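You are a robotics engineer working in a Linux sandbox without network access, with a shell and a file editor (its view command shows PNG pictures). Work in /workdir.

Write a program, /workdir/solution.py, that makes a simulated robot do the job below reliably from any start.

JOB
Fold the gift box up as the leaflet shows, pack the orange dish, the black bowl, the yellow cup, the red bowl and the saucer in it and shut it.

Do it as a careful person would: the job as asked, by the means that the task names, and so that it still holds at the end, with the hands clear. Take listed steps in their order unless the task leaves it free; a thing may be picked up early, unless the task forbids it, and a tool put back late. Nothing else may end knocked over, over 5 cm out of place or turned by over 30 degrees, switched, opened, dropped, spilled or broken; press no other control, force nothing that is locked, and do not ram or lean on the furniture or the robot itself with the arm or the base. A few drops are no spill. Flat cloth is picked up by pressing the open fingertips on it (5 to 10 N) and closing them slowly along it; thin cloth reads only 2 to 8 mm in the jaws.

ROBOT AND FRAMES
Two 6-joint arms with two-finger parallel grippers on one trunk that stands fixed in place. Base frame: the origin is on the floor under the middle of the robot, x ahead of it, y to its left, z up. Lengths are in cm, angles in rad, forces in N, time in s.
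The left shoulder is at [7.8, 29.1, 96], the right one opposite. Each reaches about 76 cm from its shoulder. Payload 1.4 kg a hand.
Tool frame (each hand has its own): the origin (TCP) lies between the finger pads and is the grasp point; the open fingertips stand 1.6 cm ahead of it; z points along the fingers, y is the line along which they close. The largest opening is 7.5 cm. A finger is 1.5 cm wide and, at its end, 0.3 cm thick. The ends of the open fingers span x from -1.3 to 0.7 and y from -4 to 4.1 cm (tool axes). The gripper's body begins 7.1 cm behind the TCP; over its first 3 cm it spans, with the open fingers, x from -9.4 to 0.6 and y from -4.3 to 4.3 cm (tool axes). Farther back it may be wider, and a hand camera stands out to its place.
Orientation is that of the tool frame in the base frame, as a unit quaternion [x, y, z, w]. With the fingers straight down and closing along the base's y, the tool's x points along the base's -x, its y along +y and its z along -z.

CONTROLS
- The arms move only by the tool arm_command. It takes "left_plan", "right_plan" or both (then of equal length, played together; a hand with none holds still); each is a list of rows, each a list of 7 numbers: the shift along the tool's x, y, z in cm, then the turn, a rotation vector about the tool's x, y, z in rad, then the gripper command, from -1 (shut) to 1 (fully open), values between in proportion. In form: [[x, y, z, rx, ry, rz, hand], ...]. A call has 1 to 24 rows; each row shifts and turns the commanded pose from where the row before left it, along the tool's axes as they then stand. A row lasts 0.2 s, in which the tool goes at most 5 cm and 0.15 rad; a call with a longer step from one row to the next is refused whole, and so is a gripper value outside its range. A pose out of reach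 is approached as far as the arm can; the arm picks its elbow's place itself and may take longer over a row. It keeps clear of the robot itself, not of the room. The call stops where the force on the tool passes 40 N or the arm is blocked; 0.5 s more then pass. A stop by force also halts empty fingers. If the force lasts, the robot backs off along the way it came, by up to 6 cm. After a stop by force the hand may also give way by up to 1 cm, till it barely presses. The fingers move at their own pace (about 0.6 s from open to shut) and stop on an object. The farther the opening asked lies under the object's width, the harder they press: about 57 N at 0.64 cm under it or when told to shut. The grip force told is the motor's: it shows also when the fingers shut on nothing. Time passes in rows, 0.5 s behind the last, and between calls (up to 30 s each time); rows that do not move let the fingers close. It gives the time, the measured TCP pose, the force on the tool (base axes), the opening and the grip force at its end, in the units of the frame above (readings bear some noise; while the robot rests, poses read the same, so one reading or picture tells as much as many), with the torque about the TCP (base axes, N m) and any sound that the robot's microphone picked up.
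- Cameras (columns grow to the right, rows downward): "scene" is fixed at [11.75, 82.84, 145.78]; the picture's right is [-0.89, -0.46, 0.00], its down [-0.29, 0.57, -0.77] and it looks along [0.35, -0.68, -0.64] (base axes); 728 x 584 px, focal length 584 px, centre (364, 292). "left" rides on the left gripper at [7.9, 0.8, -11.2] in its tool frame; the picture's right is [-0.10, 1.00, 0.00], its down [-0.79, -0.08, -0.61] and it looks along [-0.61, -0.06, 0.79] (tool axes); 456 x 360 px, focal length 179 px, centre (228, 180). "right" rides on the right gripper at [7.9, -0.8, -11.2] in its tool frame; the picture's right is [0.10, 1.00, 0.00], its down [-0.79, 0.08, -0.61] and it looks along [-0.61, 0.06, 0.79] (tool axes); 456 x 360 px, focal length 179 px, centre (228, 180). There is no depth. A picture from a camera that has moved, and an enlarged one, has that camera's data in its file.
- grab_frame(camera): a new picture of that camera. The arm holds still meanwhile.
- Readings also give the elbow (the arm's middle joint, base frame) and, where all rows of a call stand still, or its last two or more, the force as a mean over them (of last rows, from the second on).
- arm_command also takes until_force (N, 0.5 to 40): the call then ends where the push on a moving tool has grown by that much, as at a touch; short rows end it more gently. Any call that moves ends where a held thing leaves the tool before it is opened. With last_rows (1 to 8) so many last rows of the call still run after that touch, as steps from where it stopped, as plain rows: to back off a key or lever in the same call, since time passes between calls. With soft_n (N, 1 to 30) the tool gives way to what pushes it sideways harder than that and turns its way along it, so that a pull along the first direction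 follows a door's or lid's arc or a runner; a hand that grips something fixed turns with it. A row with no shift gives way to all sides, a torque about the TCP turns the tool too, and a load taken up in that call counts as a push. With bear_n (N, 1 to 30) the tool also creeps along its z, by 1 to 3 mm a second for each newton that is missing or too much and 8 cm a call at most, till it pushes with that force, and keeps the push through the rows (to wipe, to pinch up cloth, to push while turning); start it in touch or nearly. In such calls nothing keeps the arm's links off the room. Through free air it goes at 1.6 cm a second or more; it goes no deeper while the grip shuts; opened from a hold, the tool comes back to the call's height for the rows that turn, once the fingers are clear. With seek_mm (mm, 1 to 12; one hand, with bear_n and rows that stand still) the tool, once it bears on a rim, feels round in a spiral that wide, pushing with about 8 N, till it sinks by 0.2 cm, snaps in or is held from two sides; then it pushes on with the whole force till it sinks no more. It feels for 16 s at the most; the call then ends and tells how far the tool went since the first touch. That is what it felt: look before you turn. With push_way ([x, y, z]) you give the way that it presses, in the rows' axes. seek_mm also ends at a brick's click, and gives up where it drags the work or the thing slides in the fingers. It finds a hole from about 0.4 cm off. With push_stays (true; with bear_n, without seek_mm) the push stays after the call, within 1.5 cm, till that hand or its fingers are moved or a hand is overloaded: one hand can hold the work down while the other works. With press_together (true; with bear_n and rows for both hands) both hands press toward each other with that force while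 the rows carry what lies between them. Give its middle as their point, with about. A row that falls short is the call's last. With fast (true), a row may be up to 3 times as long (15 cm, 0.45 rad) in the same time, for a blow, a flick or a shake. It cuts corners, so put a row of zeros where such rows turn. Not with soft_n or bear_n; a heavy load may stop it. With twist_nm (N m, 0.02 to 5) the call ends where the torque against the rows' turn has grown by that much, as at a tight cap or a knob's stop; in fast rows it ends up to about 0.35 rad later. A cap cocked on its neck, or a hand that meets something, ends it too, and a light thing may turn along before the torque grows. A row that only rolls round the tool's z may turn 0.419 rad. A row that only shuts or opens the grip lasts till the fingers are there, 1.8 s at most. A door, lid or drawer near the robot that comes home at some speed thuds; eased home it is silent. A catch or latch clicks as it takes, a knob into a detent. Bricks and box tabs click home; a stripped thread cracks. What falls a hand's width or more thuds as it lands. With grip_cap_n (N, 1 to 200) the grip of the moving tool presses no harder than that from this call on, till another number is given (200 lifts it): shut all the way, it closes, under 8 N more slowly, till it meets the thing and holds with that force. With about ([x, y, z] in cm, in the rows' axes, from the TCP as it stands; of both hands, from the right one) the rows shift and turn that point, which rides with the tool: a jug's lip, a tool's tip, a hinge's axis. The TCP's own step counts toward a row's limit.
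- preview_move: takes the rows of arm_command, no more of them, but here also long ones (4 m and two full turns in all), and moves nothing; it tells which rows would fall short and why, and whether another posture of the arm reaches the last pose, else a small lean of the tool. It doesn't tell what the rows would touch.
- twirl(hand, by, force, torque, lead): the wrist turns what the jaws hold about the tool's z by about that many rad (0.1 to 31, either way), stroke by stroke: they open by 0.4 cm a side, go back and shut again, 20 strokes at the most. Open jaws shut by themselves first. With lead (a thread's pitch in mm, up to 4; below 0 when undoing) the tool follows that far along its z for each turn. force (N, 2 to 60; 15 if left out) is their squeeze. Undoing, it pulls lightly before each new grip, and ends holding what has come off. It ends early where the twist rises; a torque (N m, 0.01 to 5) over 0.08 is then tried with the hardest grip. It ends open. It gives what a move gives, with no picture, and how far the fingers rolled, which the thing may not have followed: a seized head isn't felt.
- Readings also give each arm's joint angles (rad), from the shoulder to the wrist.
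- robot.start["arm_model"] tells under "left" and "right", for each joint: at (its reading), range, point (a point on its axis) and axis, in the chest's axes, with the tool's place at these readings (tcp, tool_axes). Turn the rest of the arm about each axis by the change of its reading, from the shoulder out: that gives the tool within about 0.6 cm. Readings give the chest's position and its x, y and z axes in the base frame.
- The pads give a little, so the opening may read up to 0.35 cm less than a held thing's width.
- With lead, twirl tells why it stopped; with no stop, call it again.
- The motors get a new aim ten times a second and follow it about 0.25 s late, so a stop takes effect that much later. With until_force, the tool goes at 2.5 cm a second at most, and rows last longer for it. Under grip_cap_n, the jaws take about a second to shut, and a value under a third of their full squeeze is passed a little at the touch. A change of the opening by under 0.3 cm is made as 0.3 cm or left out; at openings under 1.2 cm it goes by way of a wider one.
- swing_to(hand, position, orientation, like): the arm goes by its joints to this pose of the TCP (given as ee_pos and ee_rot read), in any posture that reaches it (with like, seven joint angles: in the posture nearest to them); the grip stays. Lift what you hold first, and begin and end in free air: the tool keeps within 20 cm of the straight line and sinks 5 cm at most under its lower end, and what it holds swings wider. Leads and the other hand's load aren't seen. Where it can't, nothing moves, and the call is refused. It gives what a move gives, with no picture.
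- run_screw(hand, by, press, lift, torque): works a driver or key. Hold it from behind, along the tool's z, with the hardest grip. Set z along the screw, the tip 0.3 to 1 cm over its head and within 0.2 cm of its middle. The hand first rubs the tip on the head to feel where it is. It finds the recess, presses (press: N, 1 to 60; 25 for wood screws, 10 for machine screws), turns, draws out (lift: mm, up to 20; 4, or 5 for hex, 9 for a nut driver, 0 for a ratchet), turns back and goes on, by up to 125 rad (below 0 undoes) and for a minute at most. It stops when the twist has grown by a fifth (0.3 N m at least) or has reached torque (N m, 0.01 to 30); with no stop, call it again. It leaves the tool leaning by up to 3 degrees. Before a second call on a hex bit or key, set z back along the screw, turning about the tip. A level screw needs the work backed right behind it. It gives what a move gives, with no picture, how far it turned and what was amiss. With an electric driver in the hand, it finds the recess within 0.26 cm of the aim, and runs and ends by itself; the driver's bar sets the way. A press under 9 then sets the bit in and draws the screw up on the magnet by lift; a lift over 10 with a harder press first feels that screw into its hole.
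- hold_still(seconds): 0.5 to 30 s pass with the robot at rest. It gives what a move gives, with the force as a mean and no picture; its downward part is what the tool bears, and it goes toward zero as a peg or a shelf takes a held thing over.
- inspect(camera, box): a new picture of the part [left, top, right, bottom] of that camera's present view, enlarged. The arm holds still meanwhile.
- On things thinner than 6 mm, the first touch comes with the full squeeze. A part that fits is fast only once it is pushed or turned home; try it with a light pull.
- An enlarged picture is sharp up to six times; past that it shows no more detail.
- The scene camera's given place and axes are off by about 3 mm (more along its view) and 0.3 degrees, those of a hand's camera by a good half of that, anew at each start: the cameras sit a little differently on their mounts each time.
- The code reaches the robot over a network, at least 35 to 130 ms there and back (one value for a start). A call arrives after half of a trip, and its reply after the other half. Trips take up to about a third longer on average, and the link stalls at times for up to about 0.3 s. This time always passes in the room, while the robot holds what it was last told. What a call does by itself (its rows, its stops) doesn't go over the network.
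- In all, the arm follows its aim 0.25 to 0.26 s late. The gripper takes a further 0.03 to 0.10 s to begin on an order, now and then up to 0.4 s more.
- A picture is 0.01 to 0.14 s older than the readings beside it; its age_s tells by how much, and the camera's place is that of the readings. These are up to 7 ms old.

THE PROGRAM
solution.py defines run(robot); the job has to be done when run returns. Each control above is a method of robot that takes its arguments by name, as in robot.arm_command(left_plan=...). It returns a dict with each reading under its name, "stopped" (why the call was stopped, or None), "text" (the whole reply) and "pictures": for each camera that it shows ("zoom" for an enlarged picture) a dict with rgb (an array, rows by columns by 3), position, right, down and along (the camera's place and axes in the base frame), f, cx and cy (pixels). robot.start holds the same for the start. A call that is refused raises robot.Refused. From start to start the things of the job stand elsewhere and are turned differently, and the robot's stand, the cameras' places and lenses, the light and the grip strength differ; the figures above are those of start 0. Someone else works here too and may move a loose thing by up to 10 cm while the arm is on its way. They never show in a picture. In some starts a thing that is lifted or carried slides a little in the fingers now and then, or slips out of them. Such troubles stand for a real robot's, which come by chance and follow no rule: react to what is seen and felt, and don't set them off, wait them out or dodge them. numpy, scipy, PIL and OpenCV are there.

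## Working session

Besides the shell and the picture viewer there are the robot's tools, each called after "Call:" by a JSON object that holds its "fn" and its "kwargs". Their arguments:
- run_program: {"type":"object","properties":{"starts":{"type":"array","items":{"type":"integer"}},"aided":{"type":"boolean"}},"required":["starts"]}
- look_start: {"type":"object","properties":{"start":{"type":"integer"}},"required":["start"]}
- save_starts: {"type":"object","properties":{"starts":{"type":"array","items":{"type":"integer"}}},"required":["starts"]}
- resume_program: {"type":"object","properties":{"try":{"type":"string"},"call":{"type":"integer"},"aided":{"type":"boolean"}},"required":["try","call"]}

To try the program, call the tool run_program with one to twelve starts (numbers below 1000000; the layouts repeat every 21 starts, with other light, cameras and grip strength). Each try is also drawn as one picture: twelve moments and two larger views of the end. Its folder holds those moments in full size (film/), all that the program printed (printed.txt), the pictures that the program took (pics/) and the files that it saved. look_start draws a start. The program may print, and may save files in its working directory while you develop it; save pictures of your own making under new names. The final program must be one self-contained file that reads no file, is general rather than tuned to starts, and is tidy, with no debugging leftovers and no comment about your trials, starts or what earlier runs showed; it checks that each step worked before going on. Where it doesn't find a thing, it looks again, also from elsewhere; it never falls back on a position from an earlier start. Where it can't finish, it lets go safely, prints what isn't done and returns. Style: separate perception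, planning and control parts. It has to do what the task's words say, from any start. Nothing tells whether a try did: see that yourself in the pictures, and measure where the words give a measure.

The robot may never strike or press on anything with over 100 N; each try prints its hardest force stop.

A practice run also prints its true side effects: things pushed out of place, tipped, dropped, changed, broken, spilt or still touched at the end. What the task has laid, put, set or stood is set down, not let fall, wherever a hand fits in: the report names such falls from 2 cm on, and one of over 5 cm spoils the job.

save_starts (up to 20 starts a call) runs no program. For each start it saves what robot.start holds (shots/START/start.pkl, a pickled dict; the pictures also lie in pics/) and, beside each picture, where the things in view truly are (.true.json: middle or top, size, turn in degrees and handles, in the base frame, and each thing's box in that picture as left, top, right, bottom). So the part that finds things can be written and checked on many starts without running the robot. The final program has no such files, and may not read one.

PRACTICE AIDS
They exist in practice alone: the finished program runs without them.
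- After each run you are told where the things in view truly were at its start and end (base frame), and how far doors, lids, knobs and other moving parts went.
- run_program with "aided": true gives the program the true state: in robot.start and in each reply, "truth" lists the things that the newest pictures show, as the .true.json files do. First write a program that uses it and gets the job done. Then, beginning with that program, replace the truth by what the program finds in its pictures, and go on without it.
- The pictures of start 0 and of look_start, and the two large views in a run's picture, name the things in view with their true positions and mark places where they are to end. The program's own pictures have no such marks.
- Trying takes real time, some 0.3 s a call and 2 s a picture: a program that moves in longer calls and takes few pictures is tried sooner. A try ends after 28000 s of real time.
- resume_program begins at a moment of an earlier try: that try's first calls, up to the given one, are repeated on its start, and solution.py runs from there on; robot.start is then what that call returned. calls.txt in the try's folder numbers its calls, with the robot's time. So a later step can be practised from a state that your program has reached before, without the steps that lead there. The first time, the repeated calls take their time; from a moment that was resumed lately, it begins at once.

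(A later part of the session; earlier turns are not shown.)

```bash
cd /workdir; cat src/e_control.py src/f_job.py
```

```text
# ======================================================================================
# Control
# ======================================================================================

class Arm:
    """One arm: turns goals into rows, allowing for its calibration, friction and softness."""

    def __init__(self, hand, belief, reply):
        self.hand, self.belief = hand, belief
        self.q = None
        self.read(reply)
        self.aim = self.q.copy()            # joint angles last commanded
        self.aim_pose = self.read_pose
        self.sag = np.zeros(6)              # lag at rest that is neither friction nor load
        self.heading = np.zeros(6)          # the way each joint last went
        self.grip = self.opening
        self.goal = Goal(self.point(), self.pose()[1])

    def read(self, reply):
        q = np.array(reply[self.hand + "_joint angles"])[[0, 1, 3, 4, 5, 6]]
        if self.q is not None:
            self.belief.arm_moved(self.hand, q - self.q)
        self.q = q
        self.read_pose = (np.array(reply[self.hand + "_ee_pos"]),
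                          Rotation.from_quat(reply[self.hand + "_ee_rot"]).as_matrix())
        self.opening = reply[self.hand + "_opening"]
        self.squeeze = reply[self.hand + "_grasp_force"]
        self.wrench = np.array([*reply[self.hand + "_wrist_force"], *reply[self.hand + "_moment"]])

    @property
    def strain(self):
        """Each joint's lag behind its command: its torque over its stiffness."""
        return self.aim - self.q - self.sag

    def twist_per_state(self):
        return self.belief.arm_twist(self.hand, self.q, self.strain)

    def pose(self):
        """The true TCP and orientation, as far as they are known."""
        twist = self.twist_per_state() @ self.belief.mean
        return self.read_pose[0] + twist[:3], turn(twist[3:]) @ self.read_pose[1]

    def point(self, at=TIP):
        tcp, rot = self.pose()
        return tcp + rot @ at

    def load(self, at=TIP):
        """The force that the tool exerts at a point, from the joints' lag."""
        tcp, rot = self.read_pose
        per_newton = jacobian(self.hand, self.q, tcp + rot @ at)[:3].T / 100 / JOINT_STIFFNESS[:, None]
        lag = self.strain - JOINT_SLACK * self.heading
        return np.linalg.lstsq(per_newton / JOINT_SLACK[:, None], lag / JOINT_SLACK, rcond=None)[0]

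    def lag_for(self, q, goal):
        tcp, rot = forward(self.hand, q)
        return give(self.hand, q, tcp + rot @ goal.at, goal.force, goal.moment)

    def posture(self):
        """The joint angles of a faultless arm that had its tool where this one truly is."""
        q = inverse(self.hand, *self.pose())
        return q if joint_margin(q) > -0.2 else self.q

    def joints_for(self, goal, guess):
        """The readings at which the tool is truly at a goal, and the lag that exerts its load."""
        q = guess
        for _ in range(3):
            lag = self.lag_for(q, goal)
            twist = self.belief.arm_twist(self.hand, q, lag) @ self.belief.mean
            q = inverse(self.hand, goal.tcp - twist[:3], turn(-twist[3:]) @ goal.rot)
            if joint_margin(q) < -0.1:
                raise Failed(f"the {self.hand} hand can't reach {np.round(goal.point)}")
        return q, self.lag_for(q, goal)

    def waypoints(self, goals, step, turn_step):
        """Goals a row apart, from where the tool is."""
        last = self.goal.but(point=self.point(self.goal.at), rot=self.pose()[1])
        points = []
        for goal in goals:
            distance = np.linalg.norm(goal.point - last.tcp - last.rot @ goal.at)
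            count = math.ceil(max(1, distance / step, np.linalg.norm(rotvec_of(last.rot.T @ goal.rot)) / turn_step,
                                  np.linalg.norm(goal.force - last.force) / 6))
            points += [last.toward(goal, (i + 1) / count) for i in range(count)]
            last = goal
        return points

    def aims(self, goals, step, turn_step):
        """Joint commands with finger openings, one a row."""
        q, lag, aims = self.q, self.lag_for(self.q, self.goal), []
        for goal in self.waypoints(goals, step, turn_step):
            q_next, lag_next = self.joints_for(goal, q)
            self.heading = np.where(np.abs(q_next - q) > 0.0015, np.sign(q_next - q),
                                    np.where(np.abs(lag_next - lag) > 0.003, np.sign(lag_next - lag), self.heading))
            q, lag = q_next, lag_next
            if goal.opening is not None:
                self.grip = goal.opening
            aims.append((q + lag + self.sag + JOINT_SLACK * self.heading, self.grip))
        self.goal = goals[-1]
        return aims

    def rows(self, aims, limit=1):
        rows = []
        for aim, grip in aims:
            self.aim = np.clip(aim, JOINT_LOW, JOINT_HIGH)
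            (tcp, rot), (tcp_next, rot_next) = self.aim_pose, forward(self.hand, self.aim)
            spin = rotvec_of(rot.T @ rot_next)
            count = math.ceil(max(1, np.linalg.norm(tcp_next - tcp) / 4.9 / limit, np.linalg.norm(spin) / 0.148 / limit))
            for i in range(count):
                shift = (rot @ turn(spin * i / count)).T @ (tcp_next - tcp) / count
                rows.append([*shift.tolist(), *(spin / count).tolist(),
                             float(np.clip(2 * grip / FULL_OPENING - 1, -1, 1))])
            self.aim_pose = tcp_next, rot_next
        return rows

    def learn_sag(self):
        """After a move through free air, whatever lag friction doesn't explain is sag."""
        self.sag = np.clip(self.aim - self.q - JOINT_SLACK * self.heading, -0.06, 0.06)

    def infer_command(self):
        """The robot has not taken the rows as given; the motors' torque tells where its command is."""
        self.aim = self.q + self.sag - give(self.hand, self.q, self.read_pose[0], self.wrench[:3], 100 * self.wrench[3:])
        self.aim_pose = forward(self.hand, self.aim)
        self.goal = Goal(self.point(), self.pose()[1], force=self.load())

    def forget_command(self):
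        """The robot has set its commanded pose to the measured one."""
        self.aim, self.aim_pose = self.q.copy(), self.read_pose
        self.heading = np.zeros(6)
        self.goal = Goal(self.point(), self.pose()[1])


class Rig:
    """Both arms and the cameras."""

    def __init__(self, robot):
        self.robot = robot
        self.belief = Belief()
        self.arms = {hand: Arm(hand, self.belief, robot.start) for hand in HANDS}
        self.scene_picture = robot.start["pictures"]["scene"]
        self.heard = self.stopped = ""

    @property
    def box(self):
        return self.belief.box

    def call(self, name, **arguments):
        reply = getattr(self.robot, name)(**arguments)
        if "left_joint angles" in reply:
            for arm in self.arms.values():
                arm.read(reply)
        return reply

    def play(self, plans, **options):
        """Sends rows; returns False if the robot stopped them."""
        length = max(len(rows) for rows in plans.values())
        for rows in plans.values():
            rows += [[0.0] * 6 + rows[-1][6:]] * (length - len(rows))
        for first in range(0, length, 24):
            reply = self.call("arm_command", **options,
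                              **{hand + "_plan": rows[first:first + 24] for hand, rows in plans.items()})
            if "out of reach" in reply["text"] and not reply["stopped"]:
                self.stopped = "out of reach"
                for hand in plans:
                    self.arms[hand].infer_command()
                return False
            if reply["stopped"]:
                self.stopped = reply["stopped"]
                for hand in plans:
                    self.arms[hand].forget_command()
                return False
        return True

    def move(self, goals, speed=10.0, free=False, dwell=0, **options):
        """Takes hands through lists of goals at about that many cm a second."""
        plans = {}
        for hand, path in goals.items():
            arm = self.arms[hand]
            aims = arm.aims(path, speed * 0.2, min(0.13, speed * 0.025))
            plans[hand] = arm.rows(aims + aims[-1:] * dwell)
        done = self.play(plans, **options)
        if free and done:
            for hand in goals:
                self.arms[hand].learn_sag()
        return done

    def settle(self, hand, goal, tolerance=0.25, speed=10.0):
        """Moves through free air and corrects until the tool is at the goal."""
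        arm = self.arms[hand]
        for _ in range(3):
            self.move({hand: [goal]}, speed, free=True)
            if (np.linalg.norm(arm.point(goal.at) - goal.point) < tolerance
                    and np.linalg.norm(rotvec_of(arm.pose()[1].T @ goal.rot)) < tolerance / 10):
                break

    def view(self, camera, picture=None):
        """A picture with its camera corrected and the robot's own parts masked."""
        if picture is None:
            picture = self.call("grab_frame", camera=camera)["pictures"][camera]
        if camera == "scene":
            matrix = np.zeros((6, len(self.belief.mean)))
            matrix[:, Belief.SCENE] = np.eye(6)
            view = View(picture, np.array(picture["position"], float), matrix)
        else:
            view = View(picture, self.arms[camera].read_pose[0], self.arms[camera].twist_per_state())
        view.correct(self.belief.mean)
        for hand, arm in self.arms.items():
            tcp, rot = arm.pose()
            hulls = [hull @ rot.T + tcp for hull in hand_hulls(arm.opening)]
            if hand == camera:
                hulls = hulls[:-2]
            else:
                hulls += link_hulls(hand, arm.q)
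            for hull in hulls:
                view.hide(hull, 0.15 if hand == camera else 0.5)
        return view

    def scene_close_up(self, centre, radius):
        """An enlarged view from the scene camera."""
        whole = self.view("scene", self.scene_picture)
        pixel, depth = whole.project(centre)
        height, width = whole.hidden.shape
        half = min(radius * whole.f / depth / height * 2, 1.0) * vec(width, height) / 2
        pixel = np.clip(pixel, half, vec(width, height) - half)
        window = [int(v) for v in (*(pixel - half), *(pixel + half))]
        return self.view("scene", self.call("inspect", camera="scene", box=window)["pictures"]["zoom"])



# ======================================================================================
# The job
# ======================================================================================

class Job:
    def __init__(self, rig, room):
        self.rig, self.room, self.planner = rig, room, Planner(room)
        self.arms, self.belief = rig.arms, rig.belief

    @property
    def box(self):
        return self.rig.box

    # ---- Moving about and looking ----

    def travel(self, hand, goal):
        """Takes a hand through free air to a goal."""
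        arm, other = self.arms[hand], self.arms[OTHER[hand]]
        route = self.planner.route(hand, arm.posture(), inverse(hand, goal.tcp, goal.rot), goal.opening, self.box,
                                   arm_balls(other.hand, other.posture(), other.opening))
        self.rig.move({hand: route}, 22, free=True)

    def rest(self, hand):
        goal = Goal(vec(27, 44 * HANDS[hand], TABLE + 24), axes(-UP, (-1, 0, 0)), TIP, 3.0)
        if np.linalg.norm(self.arms[hand].point() - goal.point) > 5:
            self.travel(hand, goal)

    def look(self, camera):
        return self.belief.update(self.rig.view(camera))

    def expect_fold(self, name, angle, spread):
        for crease in creases_of(name):
            self.belief.expect(crease, angle / len(creases_of(name)), spread if crease == name else 0.05)

    def get_ready(self, operation, height):
        """Brings the hands into place for an operation; returns the working hand and its crease."""
        way = self.planner.choose(operation, self.box)
        if way is None:
            raise Failed(f"no way to reach the {operation.name}")
        if way.holder:
            self.hold(operation.holding, way.holder)
        else:
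            self.rest(OTHER[way.hand])
        self.travel(way.hand, unloaded(operation.goals(self.box, way.style)[0]).but(height * UP))
        self.look(way.hand)
        return way.hand, way.style

    def hold(self, holding, way):
        goal = holding.goals(self.box, way.style)[0]
        self.rest(OTHER[way.hand])
        self.travel(way.hand, unloaded(goal).but(5 * UP))
        self.look(way.hand)
        goal = holding.goals(self.box, way.style)[0]
        self.rig.settle(way.hand, unloaded(goal).but(UP), 0.4)
        self.rig.move({way.hand: [unloaded(goal), goal]}, 5)

    def lift(self, hand, height):
        """Takes the load off a hand and raises it."""
        arm = self.arms[hand]
        goal = unloaded(arm.goal).but(point=arm.point(arm.goal.at))
        self.rig.move({hand: [goal, goal.but(height * UP)]}, 10, free=True)

    def insist(self, hand, path, speed, against=None, **options):
        """Follows a path under load, while a hand that holds the box takes up half of the sideways push.

        Jaws that close round a turning panel may be taken for a lost grip; the path then goes on.
        """
        arm = self.arms[hand]
        for _ in range(4):
            goals = {hand: path}
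            if against:
                goals[OTHER[hand]] = [against.but(force=against.force - goal.force * vec(0.5, 0.5, 0)) for goal in path]
            if self.rig.move(goals, speed, **options):
                return True
            if "left the tool" not in self.rig.stopped:
                return False
            misses = [np.linalg.norm(arm.point(goal.at) - goal.point) for goal in path]
            path = path[min(int(np.argmin(misses)) + 1, len(path) - 1):]
        return False

    # ---- Folding ----

    def prise(self, name):
        """Lifts a flat panel by the friction of a fingertip on its edge."""
        operation = Prise(name, self.box.fold(name) + 42 * DEG)
        hand, style = self.get_ready(operation, 4)
        arm, crease = self.arms[hand], operation.section(self.box, style)
        landing = operation.landing(crease, 1.0)
        self.rig.settle(hand, unloaded(landing).but(UP))
        self.rig.move({hand: [unloaded(landing), landing]}, 4, dwell=1)
        error = (arm.point(landing.at) - landing.point) * UP
        width, angle = crease.span - 0.15, crease.rest + 3 * DEG
        path = [operation.landing(crease, gap) for gap in (0.7, 0.35, 0.0)]
        path += [operation.rolled(crease, a, width) for a in steps(crease.rest, angle, DEG)]
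        done = self.insist(hand, [goal.but(error) for goal in path], 4, grip_cap_n=200)
        for _ in range(3):
            if done and arm.squeeze < 9.5:
                width, angle = width - 0.31, angle + DEG
                done = self.insist(hand, [operation.rolled(crease, angle, width).but(error)], 4, dwell=1)
        while done and arm.squeeze > 1.5 and angle < operation.peak:
            angles = steps(angle, min(angle + 20 * DEG, operation.peak), DEG)
            done = self.insist(hand, [operation.rolled(crease, a, width).but(error) for a in angles], 4)
            angle = angles[-1]
        self.trace(name, hand, angle)
        if done and arm.squeeze > 1.5:
            self.rig.call("hold_still", seconds=3)
        rest = max(crease.rest, kept_angle(name, angle))
        path = [crease.pinch(a, width, arm.grip, 10).but(error) for a in steps(angle, rest + 5 * DEG, 4 * DEG)]
        path += [path[-1].but(opening=width + gap, force=-6 * UP) for gap in (0.3, 0.6, 1.0, 1.5)]
        self.insist(hand, path + [unloaded(path[-1]).but(4 * UP)], 6)
        self.expect_fold(name, 0.7 * rest, 10 * DEG)
        self.belief.loosen_place(0.4)
        self.look(hand)

    def take_edge(self, operation):
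        """Folds a raised panel to the operation's peak and keeps hold of it."""
        hand, style = self.get_ready(operation, 4.5)
        crease = operation.section(self.box, style)
        bite = operation.bite(crease)
        self.rig.settle(hand, crease.fork(crease.rest, bite, 0, 0.7, 0.7), speed=8)
        self.rig.move({hand: [crease.fork(crease.rest, bite, operation.PRESS)]}, 4, dwell=2, grip_cap_n=200)
        self.insist(hand, [crease.fork(angle, bite, operation.PRESS)
                           for angle in steps(crease.rest, operation.peak, 5 * DEG)], 5)
        return hand, style, bite

    def let_go(self, operation, hand, style, bite, box):
        """Lets a panel spring back slowly, so that it doesn't flick the box away."""
        rest = max(box.fold(operation.name), kept_angle(operation.name, operation.peak))
        crease = operation.section(box.folded(operation.name, rest), style)
        path = [crease.fork(angle, bite, 4) for angle in steps(operation.peak, rest, 6 * DEG)]
        path += [crease.fork(rest, bite, 0, gap / 2, gap) for gap in steps(0, 1.6, 0.25)]
        self.insist(hand, path + [path[-1].but((bite + 3) * UP)], 7)
        self.expect_fold(operation.name, rest, 10 * DEG)
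        self.belief.loosen_place(0.8)

    def bend(self, name, peak):
        operation = Bend(name, peak)
        hand, style, bite = self.take_edge(operation)
        self.rig.call("hold_still", seconds=5)
        self.let_go(operation, hand, style, bite, self.box)
        for child, panel in PANELS.items():
            if panel.parent == name and peak > 130 * DEG:
                self.belief.loosen(child, 8 * DEG)
        self.look(hand)

    def swing(self, name, peak):
        operation = Swing(name, peak)
        hand, style = self.get_ready(operation, 5)
        crease = operation.section(self.box, style)
        self.rig.settle(hand, operation.astride(crease, 3.2), 0.3, 8)
        taken = crease.rest + operation.AHEAD
        path = [operation.astride(crease, 1.4), crease.grip(taken, operation.OUT, 0.6), crease.grip(taken, operation.OUT)]
        path += [crease.grip(angle, operation.OUT) for angle in steps(taken, peak, 7 * DEG)]
        self.insist(hand, path, 6, grip_cap_n=200)
        self.rig.call("hold_still", seconds=4)
        crease.rest = max(crease.rest, kept_angle(name, peak))
        path = [crease.grip(angle, operation.OUT) for angle in steps(peak, crease.rest, 7 * DEG)]
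        path += [crease.grip(crease.rest, operation.OUT, opening) for opening in steps(0.3, 2.7, 0.6)]
        self.insist(hand, path + [path[-1].but(6 * UP)], 8)
        self.expect_fold(name, crease.rest, 10 * DEG)
        self.belief.loosen(PANELS[name].parent, 2 * DEG)
        self.belief.loosen_place(0.2)
        self.look(hand)
        self.lift(OTHER[hand], 6)

    def raise_front(self):
        operation = Raise()
        hand, style, bite = self.take_edge(operation)
        holder, box = self.arms[OTHER[hand]].goal, self.box
        rest = box.folded("inner wall", max(box.fold("inner wall"), kept_angle("inner wall", SQUARE)))
        peak = operation.STAGES[-1, 0]
        shapes = [operation.shape(box, front) for front in steps(box.fold("front wall"), peak, 5 * DEG)]
        self.insist(hand, [operation.goal(shape, rest, style, bite) for shape in shapes], 6, holder)
        self.trace("front wall", hand, peak)
        self.rig.call("hold_still", seconds=5)
        rest = rest.folded("front wall", kept_angle("front wall", peak))
        path = [operation.goal(rest.folded("front wall", front), rest, style, bite)
                for front in steps(peak, rest.fold("front wall"), 5 * DEG)]
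        path += [unloaded(path[-1]).but(opening=opening) for opening in steps(0.3, 3.0, 0.4)]
        self.insist(hand, path + [path[-1].but(-(bite + 3) * path[-1].rot[:, 2])], 7, holder)
        for name in ("front wall", "inner wall"):
            self.expect_fold(name, rest.fold(name), 8 * DEG)
        self.belief.loosen_place(0.4)
        self.look(hand)
        self.lift(OTHER[hand], 8)

    def tuck(self):
        operation = Tuck()
        hand, style = self.get_ready(operation, 4)
        holder, box = self.arms[OTHER[hand]].goal, self.box
        self.rig.settle(hand, unloaded(operation.goals(box, style)[0]), 0.4, 8)
        first, *_, last = operation.angles(box)
        for a, b in zip((first, 150 * DEG, 180 * DEG, 205 * DEG, 235 * DEG), (150 * DEG, 180 * DEG, 205 * DEG, 235 * DEG, last)):
            path = [operation.goal(box, style, angle) for angle in steps(a, b, 4 * DEG)]
            self.insist(hand, path, 5, holder, grip_cap_n=200)
            self.trace("front wall", hand, b)
        self.insist(hand, [path[-1].but(opening=0.0)], 5, holder, dwell=5)
        self.trace("front wall", hand, b)
        path = [unloaded(path[-1]).but(opening=opening) for opening in steps(0.6, 2.6, 0.4)]
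        self.insist(hand, path + [path[-1].but(7 * UP)], 7, holder)
        self.expect_fold("front wall", SQUARE, 2 * DEG)
        self.expect_fold("inner wall", math.pi, 2 * DEG)
        self.belief.loosen_place(0.4)
        self.look(hand)
        self.lift(OTHER[hand], 8)

    def carry(self, name, target):
        """Slides the box to a place, holding it by a raised side."""
        operation = Bend(name, max(SQUARE, self.box.fold(name)))
        hand, style, bite = self.take_edge(operation)
        start = self.box
        shift = vec(target.x - start.x, target.y - start.y, target.yaw - start.yaw)
        boxes = [start.placed(*(vec(start.x, start.y, start.yaw) + part * shift))
                 for part in steps(0, 1, 1 / (np.linalg.norm(shift * vec(1, 1, 20)) + 1))]
        self.insist(hand, [operation.section(box, style).fork(operation.peak, bite, 5) for box in boxes], 6)
        for key, value in zip(("x", "y", "yaw"), (target.x, target.y, target.yaw)):
            self.belief.expect(key, value, 0.01)
        self.let_go(operation, hand, style, bite, boxes[-1])
        self.look(hand)
```

```bash
cd /workdir; cat dev/dbg.py dev/mk.sh dev/v.sh dev/lib.py dev/off.py tmp/e14.py tmp/t3.py
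```

```text
import pickle, traceback, base64, time, json, zlib
np.set_printoptions(precision=2, suppress=True, linewidth=200)
LOG=open('log.txt','w')
def log(*a): print(*a,file=LOG,flush=True)
D=math.degrees; RAD=math.radians
def overlay(box,view):
    z=2 if view.rgb.shape[1]<500 else 1.25
    im=cv2.resize(view.rgb,None,fx=z,fy=z,interpolation=cv2.INTER_CUBIC).copy()
    index,points,across,miss,w=match_rims(box,view,3)
    for p,m,ww in zip(view.project(points)[0],miss,w):
        cv2.circle(im,tuple(((p+.5)*z*4).astype(int).tolist()),5,(0,255,0) if ww>.2 and abs(m)<1.5*(1 if z==2 else 2) else (255,0,0),-1,cv2.LINE_AA,2)
    return im
class Spy:
    def __init__(s,robot,n): s.r=robot; s.n=n; s.start=robot.start; s.Refused=robot.Refused; s.truth={}; s.fresh={}; s.t=0; s.upd(robot.start)
    def upd(s,r):
        if r.get('truth'):
            s.fresh={t['name']:t for t in r['truth']}; s.truth.update(s.fresh)
        s.t=r.get('t',s.t)
    def __getattr__(s,name):
        def f(**k):
            s.n+=1
            r=getattr(s.r,name)(**k); s.upd(r)
            if 'left_wrist_force' in r: s.last=r
            if r.get('stopped'): log(s.n,'STOP',r['stopped'][:75])
            for l in r['text'].split('\n'):
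                if any(w in l for w in('sound','click','hear','short','thud')): log(s.n,'TXT',l.replace('out of reach, approached as far as the arm can','SHORT')[:130]) if name!='preview_move' else 0
            return r
        return f
def tname(n): return 'gift box '+n.replace('near','left').replace('far','right').replace('wing','lid wing').replace('flap','lid flap')
def short(n): return ''.join(w[0] for w in n.split()) if ' ' in n else n
def report(rig,tag='',views=()):
    s=rig.robot; b=rig.box; t=s.fresh.get('gift box')
    a=' '.join(f"{short(n)} {D(b.angles[n]):.0f}"+(f"±{D(rig.belief.spread(n)):.0f}" if rig.belief.spread(n)>.035 else '')+(f"/{s.fresh[tname(n)]['now']:.0f}" if tname(n) in s.fresh else '') for n in NAMES[1:] if abs(b.angles[n])>.04 or abs(s.fresh.get(tname(n),{}).get('now',0))>2)
    log(f"{s.n} t{s.t:.0f} {tag} sh{rig.belief.last_fit.share:.2f}/{rig.belief.last_fit.matched}/{rig.belief.last_fit.surprise:.0f} box {b.x:.1f},{b.y:.1f},{D(b.yaw):.0f}"+(f"/{t['centre'][0]},{t['centre'][1]},{t['yaw']:.0f}"+(f" tilt{t['tilt']}" if t['tilt'] else '') if t else ''),a)
    for i,v in enumerate(views):
        cv2.imwrite(f'o{s.n:04d}_{i}.jpg',overlay(b,v)[...,::-1],[1,88])
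def show(rig,hand,tag='',at=None,goal=None):
    a=rig.arms[hand]; b=rig.box; goal=goal or a.goal; at=goal.at if at is None else at
    log(f"{rig.robot.n} {tag} {hand[0]} at",b.local(a.point(at)).round(1),'goal',b.local(goal.tcp+goal.rot@at).round(1),'drot',np.degrees(b.rot.T@rotvec_of(a.pose()[1]@goal.rot.T)).round(),'F',(b.rot.T@a.load(at)).round(),'o',a.opening,a.squeeze)
def freeze(job):
    r=job.rig.robot; job.rig.robot=None; pic=job.rig.scene_picture; job.rig.scene_picture={**pic,'rgb':np.zeros_like(pic['rgb'])}
    try: return pickle.dumps((r.n,r.truth,job))
    finally: job.rig.robot=r; job.rig.scene_picture=pic
import sys, types
_m=sys.modules.setdefault('sol',types.ModuleType('sol'))
for _k,_v in list(globals().items()):
    if isinstance(_v,type) and _v.__module__==Job.__module__: setattr(_m,_k,_v)
for _k,_v in vars(_m).items():
    if isinstance(_v,type): _v.__module__='sol'
def mark(job,tag=''):
    open(f's{job.rig.robot.n}.pkl','wb').write(zlib.compress(freeze(job))); log('MARK',job.rig.robot.n,tag)
class FakeRoom:
    def __init__(s,edge): s.edge=edge
    def table_margin(s,p): return p[...,0]-s.edge
    def obstacles(s): return np.array([[s.edge+42,y,z] for y in range(-20,21,2) for z in range(74,100,2)],float)
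FakeRoom.__module__='sol'; _m.FakeRoom=FakeRoom
def tfold(rig,n): return RAD(rig.robot.truth[tname(n)]['now'])
CHEAT=False
_update=Belief.update
def update(self,view,*a,**k):
    rig=JOB.rig; before=(self.mean.copy(),self.cov.copy()); ok=_update(self,view,*a,**k)
    pickle.dump((before,{k:v for k,v in vars(view).items() if k!='log'},rig.robot.fresh,self.mean),open(f'v{rig.robot.n:04d}.pkl','wb'))
    report(rig,'look' if ok else 'NOFIT',[view])
    if CHEAT:
        b=self.box; t=rig.robot.fresh.get('gift box'); bad=[n for n in NAMES[1:] if tname(n) in rig.robot.fresh and abs(wrap(tfold(rig,n)-b.angles[n]))>.07 and n!='wall top']
        if bad or not ok or (t and math.hypot(t['centre'][0]-b.x,t['centre'][1]-b.y)>1.0):
            self.mean,self.cov=before; from_truth(rig)
            for n in NAMES[1:]:
                if tname(n) in rig.robot.fresh: self.expect(n,tfold(rig,n),.01)
            ok=_update(self,view); log('   CHEAT',bad,ok)
    return ok
Belief.update=update
_choose=Planner.choose
def choose(self,op,box):
    t=time.time(); w=_choose(self,op,box)
    log(' choose',type(op).__name__,op.name,w and (w.hand,[round(float(x),2) for x in w.style if np.ndim(x)==0],w.holder and (np.round(w.holder.style[0],1),np.degrees(w.holder.style[1]).round(),round(D(w.holder.style[2])))),f'{time.time()-t:.1f}s'); return w
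Planner.choose=choose
_move=Rig.move
VERB=True
def move(self,goals,speed=10.0,free=False,**k):
    r=_move(self,goals,speed,free,**k)
    if VERB and not free:
        for h in goals: show(self,h,'',goals[h][-1].at,goals[h][-1])
    return r
Rig.move=move
def run(robot):
    global JOB
    try:
        if STATE:
            n,truth,JOB=pickle.loads(zlib.decompress(base64.b64decode(STATE))); JOB.rig.robot=Spy(robot,n); JOB.rig.robot.truth=truth
        else: JOB=start(Rig(Spy(robot,0)))
        main(JOB)
    except Exception: log(traceback.format_exc()[-700:])
    pickle.dump(REC,open('rec.pkl','wb'))
def from_truth(rig):
    t=rig.robot.truth['gift box']
    for n,v,s in(('x',t['centre'][0],.3),('y',t['centre'][1],.3),('yaw',RAD(t['yaw']),.015)): rig.belief.expect(n,v,s)

def trace(job,n,h,aim):
    job.rig.view(h); t=job.rig.robot.truth; a=job.arms[h]
    log(f"   {job.rig.robot.n} {short(n)} aim {D(aim):.0f}/{t[tname(n)]['now']:.0f} S{a.squeeze:.0f} o{a.opening:.2f}",*([[round(t[tname(k)]['now']) for k in('wall top','inner wall','near front ear','far front ear','near side','far side')],t['gift box']['centre'],t['gift box']['tilt'],job.box.local(a.point(a.goal.at)).round(1),job.box.local(a.goal.point).round(1),(job.box.rot.T@a.load()).round()] if n=='front wall' else []))
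Job.trace=trace

def first_looks(job):
    for k,v,s in(('x',43,9),('y',-5,10),('yaw',0,.35)): job.belief.expect(k,v,s)
    for c in('scene','left','right'): _update(job.belief,job.rig.view(c,job.rig.robot.start['pictures'][c]))
    report(job.rig,'first')

REC=[]
_read=Arm.read
def read(self,reply):
    _read(self,reply)
    if hasattr(self,'aim'): REC.append((self.hand,self.aim.copy(),self.q.copy(),self.sag.copy(),self.wrench.copy(),self.heading.copy(),reply.get('stopped')))
Arm.read=read
#!/bin/bash
# usage: mk.sh body.py [run call]
cd /workdir
cat src/[a-y]_*.py dev/dbg.py > solution.py
if [ -n "$2" ]; then echo "STATE='$(base64 -w0 runs/$(printf %03d $2)_*$4/s$3.pkl)'" >> solution.py; else echo "STATE=None" >> solution.py; fi
cat $1 >> solution.py
python3 -m py_compile solution.py
#!/bin/bash
# usage: v.sh [cols] [from to | list]   (R=run number)
cd /workdir; if [ -n "$R" ]; then d=$(ls -d runs/$(printf %03d $R)_*); else d=$(ls -d runs/* | sort -V | tail -1); fi
cut -c1-230 $d/log.txt | tail -${N:-70}
python3 - $d ${1:-3} $2 <<'P'
import sys; sys.path.insert(0,'/workdir/dev')
from util import *
f=sorted(glob.glob(sys.argv[1]+'/o*.jpg')); num=lambda x:int(os.path.basename(x)[1:5])
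if len(sys.argv)>3:
    a=sys.argv[3]
    f=[x for x in f if (int(a.split('-')[0])<=num(x)<=int(a.split('-')[1]) if '-' in a else num(x) in map(int,a.split(',')))]
ims=[]
for x in f[-24:]:
    im=np.array(Image.open(x).convert('RGB')); cv2.putText(im,os.path.basename(x)[1:-4],(5,40),0,1.3,(255,255,0),3); ims.append(im)
cols=int(sys.argv[2])
if ims: sheet(ims,cols,'/workdir/tmp/a.png',min(1.0,1500/cols/max(i.shape[1] for i in ims)))
P
import glob,json,pickle,sys,time
for f in sorted(glob.glob('/workdir/src/[a-y]_*.py')): exec(compile(open(f).read(),f,'exec'))
from PIL import Image
sys.path.insert(0,'/workdir/dev')
from util import sheet,last,run as rundir,load
np.set_printoptions(precision=2, suppress=True, linewidth=200)
D=math.degrees
def overlay(box,view,z=1.5):
    im=cv2.resize(view.rgb,None,fx=z,fy=z,interpolation=cv2.INTER_CUBIC).copy()
    h=cv2.resize(view.hidden,None,fx=z,fy=z,interpolation=cv2.INTER_NEAREST)
    im[h>0]=im[h>0]*0.6+vec(0,0,70)
    index,points,across,miss,w=match_rims(box,view,3)
    for p,m,ww in zip(view.project(points)[0],miss,w):
        cv2.circle(im,tuple(((p+.5)*z*4).astype(int).tolist()),5,(0,255,0) if ww>.2 and abs(m)<1.5 else (255,0,0),-1,cv2.LINE_AA,2)
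    return im
class R0:
    def __init__(s,n):
        s.start=pickle.load(open(f'/workdir/shots/{n}/start.pkl','rb'))
        s.truth={t['name']:t for c in('left','right','scene') for t in (lambda j:j if isinstance(j,list) else j['things'])(json.load(open(f'/workdir/shots/{n}/pics/000_{c}.true.json')))}
exec(open('/workdir/dev/lib.py').read())
RAD=math.radians
class FakeRoom:
    def __init__(s,edge): s.edge=edge
    def table_margin(s,p): return p[...,0]-s.edge
    def obstacles(s): return np.array([[s.edge+42,y,z] for y in range(-20,21,2) for z in range(74,100,2)],float)
def st(b,**k):
    for n,v in k.items():
        for name in NAMES:
            if (''.join(w[0] for w in name.split()) if ' ' in name else name)==n: b=b.folded(name,RAD(v))
    return b
def sty(w): return w and (w.hand,[round(float(x),2) for x in w.style if np.ndim(x)==0],w.holder and (np.round(w.holder.style[0],1),np.degrees(w.holder.style[1]).round(),round(D(w.holder.style[2]))))
def fmap(pl,op,b,places):
    best={h:np.full(len(places.rows),-9.) for h in HANDS}
    for w in pl.ways(op,b):
        m=pl.way_margin(w,places); ok=np.flatnonzero(m>np.maximum(0,best[w.hand]))
        if len(ok):
            sub=Places(places.rows[ok])
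            for g in w.goals:
                for q in sub.postures(w.hand,g): m[ok]=np.minimum(m[ok],platform_margin(arm_balls(w.hand,q,g.opening)))
        best[w.hand]=np.maximum(best[w.hand],m)
    return best
XS=np.arange(32,55,3); YS=np.arange(12,-25,-4); YAWS=(-30,-15,0,15,30)
def showmaps(pl,ops):
    places=Places([(x,y,RAD(a)) for x in XS for a in YAWS for y in YS])
    maps=[]
    for op,b in ops:
        m=fmap(pl,op,b,places); maps.append((f'{type(op).__name__} {op.name} {D(op.peak):.0f}',m))
    return maps
def pr(tag,l,r=None):
    print(tag)
    ch=np.where(l>.3,np.where(r>.3,'B','L'),np.where(r>.3,'R',np.where(np.maximum(l,r)>0,'+','.'))) if r is not None else l
    for x,row in zip(XS,ch.reshape(len(XS),len(YAWS),-1)): print(x,' '.join(''.join(c) for c in row))
CHEAT=True; VERB=False
def up(job,n,least=15):
    for i in range(5):
        if job.box.fold(n)<RAD(least): job.prise(n)
def tryit(f,*a):
    try: f(*a)
    except Failed as e: log('FAILED',e)
def main(job):
    up(job,'inner wall'); mark(job,'prised')
    job.bend('near side',RAD(149)); mark(job,'near')
    up(job,'far side'); job.bend('far side',RAD(90)); mark(job); job.bend('far side',RAD(149)); mark(job,'far')
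    for n in('near front ear','far front ear','near back ear','far back ear'):
        tryit(job.swing,n,RAD(149)); mark(job,n)
    job.raise_front(); mark(job,'raised')
    job.tuck(); mark(job,'tucked')
exec(open('/workdir/dev/off.py').read())
pl=Planner(FakeRoom(23)); b0=Box(41,-13,RAD(16))
sides=st(b0,ns=84,fs=84,nfe=-7,ffe=-7,nbe=-7,fbe=-7,iw=18); ears=st(sides,nfe=86,ffe=86,nbe=86,fbe=86)
ops=[(Bend('near side',RAD(147)),st(b0,ns=38)),(Bend('far side',RAD(147)),st(b0,ns=84,fs=42))]+[(Swing(n+' ear',RAD(147)),sides) for n in('near front','far front','near back','far back')]+[(Raise(),ears),(Tuck(),st(ears,fw=50,iw=40))]
t=time.time()
print('yaws',YAWS,'y',YS)
for tag,m in showmaps(pl,ops): pr(tag,m['left'],m['right'])
print(time.time()-t)
```

```bash
cd /workdir; ls runs | tail -5; d=runs/038_start10; ls $d | head -80; tail -45 $d/log.txt | cut -c1-260; cat $d/printed.txt | head
```

```text
035_start23
036_start10
036_start2
037_start10
038_start10
calls.txt
film
film.png
log.txt
o0024_0.jpg
o0034_0.jpg
o0037_0.jpg
o0044_0.jpg
o0048_0.jpg
o0059_0.jpg
o0062_0.jpg
o0069_0.jpg
o0071_0.jpg
o0077_0.jpg
o0080_0.jpg
o0084_0.jpg
o0089_0.jpg
o0093_0.jpg
o0097_0.jpg
o0104_0.jpg
o0109_0.jpg
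o0113_0.jpg
o0119_0.jpg
o0123_0.jpg
o0127_0.jpg
o0135_0.jpg
o0139_0.jpg
o0143_0.jpg
o0158_0.jpg
pics
printed.txt
rec.pkl
s105.pkl
s120.pkl
s136.pkl
s159.pkl
s34.pkl
s44.pkl
s69.pkl
s77.pkl
s90.pkl
solution.py
v0024.pkl
v0034.pkl
v0037.pkl
v0044.pkl
v0048.pkl
v0059.pkl
v0062.pkl
v0069.pkl
v0071.pkl
v0077.pkl
v0080.pkl
v0084.pkl
v0089.pkl
v0093.pkl
v0097.pkl
v0104.pkl
v0109.pkl
v0113.pkl
v0119.pkl
v0123.pkl
v0127.pkl
v0135.pkl
v0139.pkl
v0143.pkl
v0158.pkl
69 t159 look sh0.90/155/4 box 40.7,-12.9,19/40.6,-13.1,19 iw 16/16 ns 75/78 fs 40/41
MARK 69 
 choose Bend far side ('right', [0.0, 1.0, 0.0], None) 0.2s
71 t161 look sh0.90/154/2 box 40.8,-12.8,19/40.6,-13.1,19 iw 16/16 ns 75/78 fs 41/41
77 t180 look sh0.97/123/1 box 41.1,-12.9,18/41.0,-13.0,19 iw 16/16 ns 75/78 fs 89±10/86 ffe 0±8/-12 fbe 0±8/-12
   CHEAT ['far front ear', 'far back ear'] True
MARK 77 far
 choose Swing near front ear ('right', [0.67, 1.0, 1.57], (array([ 0, 25]), array([0., 0., 0.]), 60)) 0.8s
80 t190 look sh0.90/168/12 box 40.9,-13.0,19/41.0,-13.0,19 iw 16 ns 77/78 fs 86/86 ffe -12 fbe -12/-12
84 t196 look sh0.94/135/4 box 40.9,-13.0,19/41.0,-13.0,19 iw 16/16 ns 77 fs 86 ffe -12 fbe -12
89 t211 look sh0.96/207/3 box 40.9,-13.1,18/40.9,-13.0,19 iw 16 ns 79/77 nfe 89±10/86 fs 85 ffe -12 fbe -12
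MARK 90 near front ear
 choose Swing far front ear ('right', [-0.67, 1.0, -1.22], (array([ 0, 25]), array([0., 0., 0.]), 60)) 0.9s
93 t219 look sh0.92/173/2 box 40.9,-13.0,19/40.9,-13.0,19 iw 16 ns 79/77 nfe 89±10 fs 85/86 ffe -12 fbe -12/-12
97 t225 look sh0.93/229/2 box 40.9,-13.0,19/40.9,-13.0,19 iw 16/16 ns 79 nfe 90 fs 85 ffe -12/-12 fbe -12
104 t243 look sh0.98/144/1 box 40.9,-13.0,19/41.1,-13.0,19 iw 16 ns 79 nfe 90/86 fs 84/85 ffe 93/86 fbe -12
   CHEAT ['far front ear'] True
MARK 105 far front ear
 choose Swing near back ear ('right', [-0.67, -1.0, -1.57], (array([ 0, 25]), array([-16.,  16.,   0.]), 180)) 0.8s
109 t256 look sh0.94/241/7 box 41.1,-12.9,19/41.1,-13.0,19 iw 16 ns 78/77 nfe 86 fs 84/85 ffe 87 fbe -12/-12
113 t265 look sh0.97/95/11 box 41.0,-12.8,19/41.1,-13.0,19 iw 16 ns 78/77 nfe 86/86 fs 84 ffe 87 fbe -12/-12
119 t282 look sh0.97/242/7 box 40.9,-12.9,19/40.9,-13.0,19 iw 16 ns 79/77 nfe 86 nbe 89±10/87 fs 84/85 ffe 87 fbe -12/-12
MARK 120 near back ear
 choose Swing far back ear None 0.0s
FAILED no way to reach the far back ear
MARK 120 far back ear
 choose Raise inner wall ('right', [0.0, 1.0, 0.0], (array([ 0, 17]), array([-22.,   0.,   0.]), 180)) 1.3s
123 t292 look sh0.97/215/5 box 40.9,-12.9,19/40.9,-13.0,19 iw 16 ns 78/77 nfe 86 nbe 91/87 fs 84/85 ffe 87 fbe -12/-12
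127 t297 look sh0.96/163/2 box 40.8,-12.9,19/40.9,-13.0,19 iw 16/16 ns 78 nfe 86/86 nbe 91 fs 84 ffe 87/86 fbe -12
   132 fw aim 88/93 S56 o0.20 [4, 32, 101, 126, 77, 85] [40.9, -13.0, 74.1] 0 [-0.4 -5.9  8.7] [ 0.  -6.4  8.7] [ 0.  8. -5.]
135 t318 look sh0.88/166/2 box 40.8,-13.0,19/40.9,-13.0,19 fw 48/52 wt 21±3/-0 iw 21±8/36 ns 78 nfe 86 nbe 89/87 fs 84 ffe 87 fbe -12/-12
   CHEAT ['inner wall'] True
MARK 136 raised
 choose Tuck inner wall ('right', [0.0, 1.0, 0.0], (array([ 0, 17]), array([0., 0., 0.]), 180)) 1.3s
139 t328 look sh0.96/172/3 box 40.9,-13.0,19/40.9,-13.0,19 fw 52 iw 36 ns 78/77 nfe 86 nbe 87/87 fs 84/83 ffe 87 fbe -12/-12
143 t335 look sh0.96/210/5 box 40.8,-13.0,19/40.9,-13.0,19 fw 52/52 iw 36/36 ns 78 nfe 86 nbe 87/87 fs 84 ffe 87 fbe -12/-12
   146 fw aim 150/90 S0 o5.78 [6, 64, 91, 90, 77, 83] [40.9, -13.0, 74.1] 0 [-0.4 -4.3  7.2] [-0.  -6.2  7.4] [-0.  1. -0.]
   148 fw aim 180/90 S4 o5.07 [6, 86, 91, 90, 77, 83] [40.9, -13.0, 74.1] 0 [-0.4 -4.1  5.5] [-0.  -5.4  5.9] [-0.  2. -8.]
   150 fw aim 205/90 S11 o3.66 [7, 104, 90, 90, 77, 83] [40.9, -13.0, 74.1] 0 [-0.4 -5.   4.5] [-0.  -5.4  4.5] [ 0.  3. -8.]
   152 fw aim 235/90 S26 o2.87 [14, 115, 90, 90, 77, 83] [40.9, -13.0, 74.1] 0 [-0.4 -5.8  3.6] [ 0.  -6.2  3.2] [ 0. -0. -8.]
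   154 fw aim 270/90 S43 o1.89 [30, 119, 90, 90, 77, 83] [40.9, -13.0, 74.1] 0 [-0.4 -7.2  3.4] [-0.  -7.8  2.3] [ 1. -1. -9.]
   156 fw aim 270/91 S56 o0.90 [50, 125, 90, 90, 77, 83] [40.9, -13.0, 74.1] 0 [-0.4 -7.6  3.3] [-0.  -7.8  2.3] [ 1. -0. -9.]
158 t357 look sh0.97/119/2 box 40.8,-13.1,18/40.9,-13.0,19 fw 92/53 wt 90±3/23 iw 90/71 ns 78 nfe 86/86 nbe 87/86 fs 84 ffe 87/86 fbe -12/-12
   CHEAT ['front wall', 'inner wall'] True
MARK 159 tucked
```

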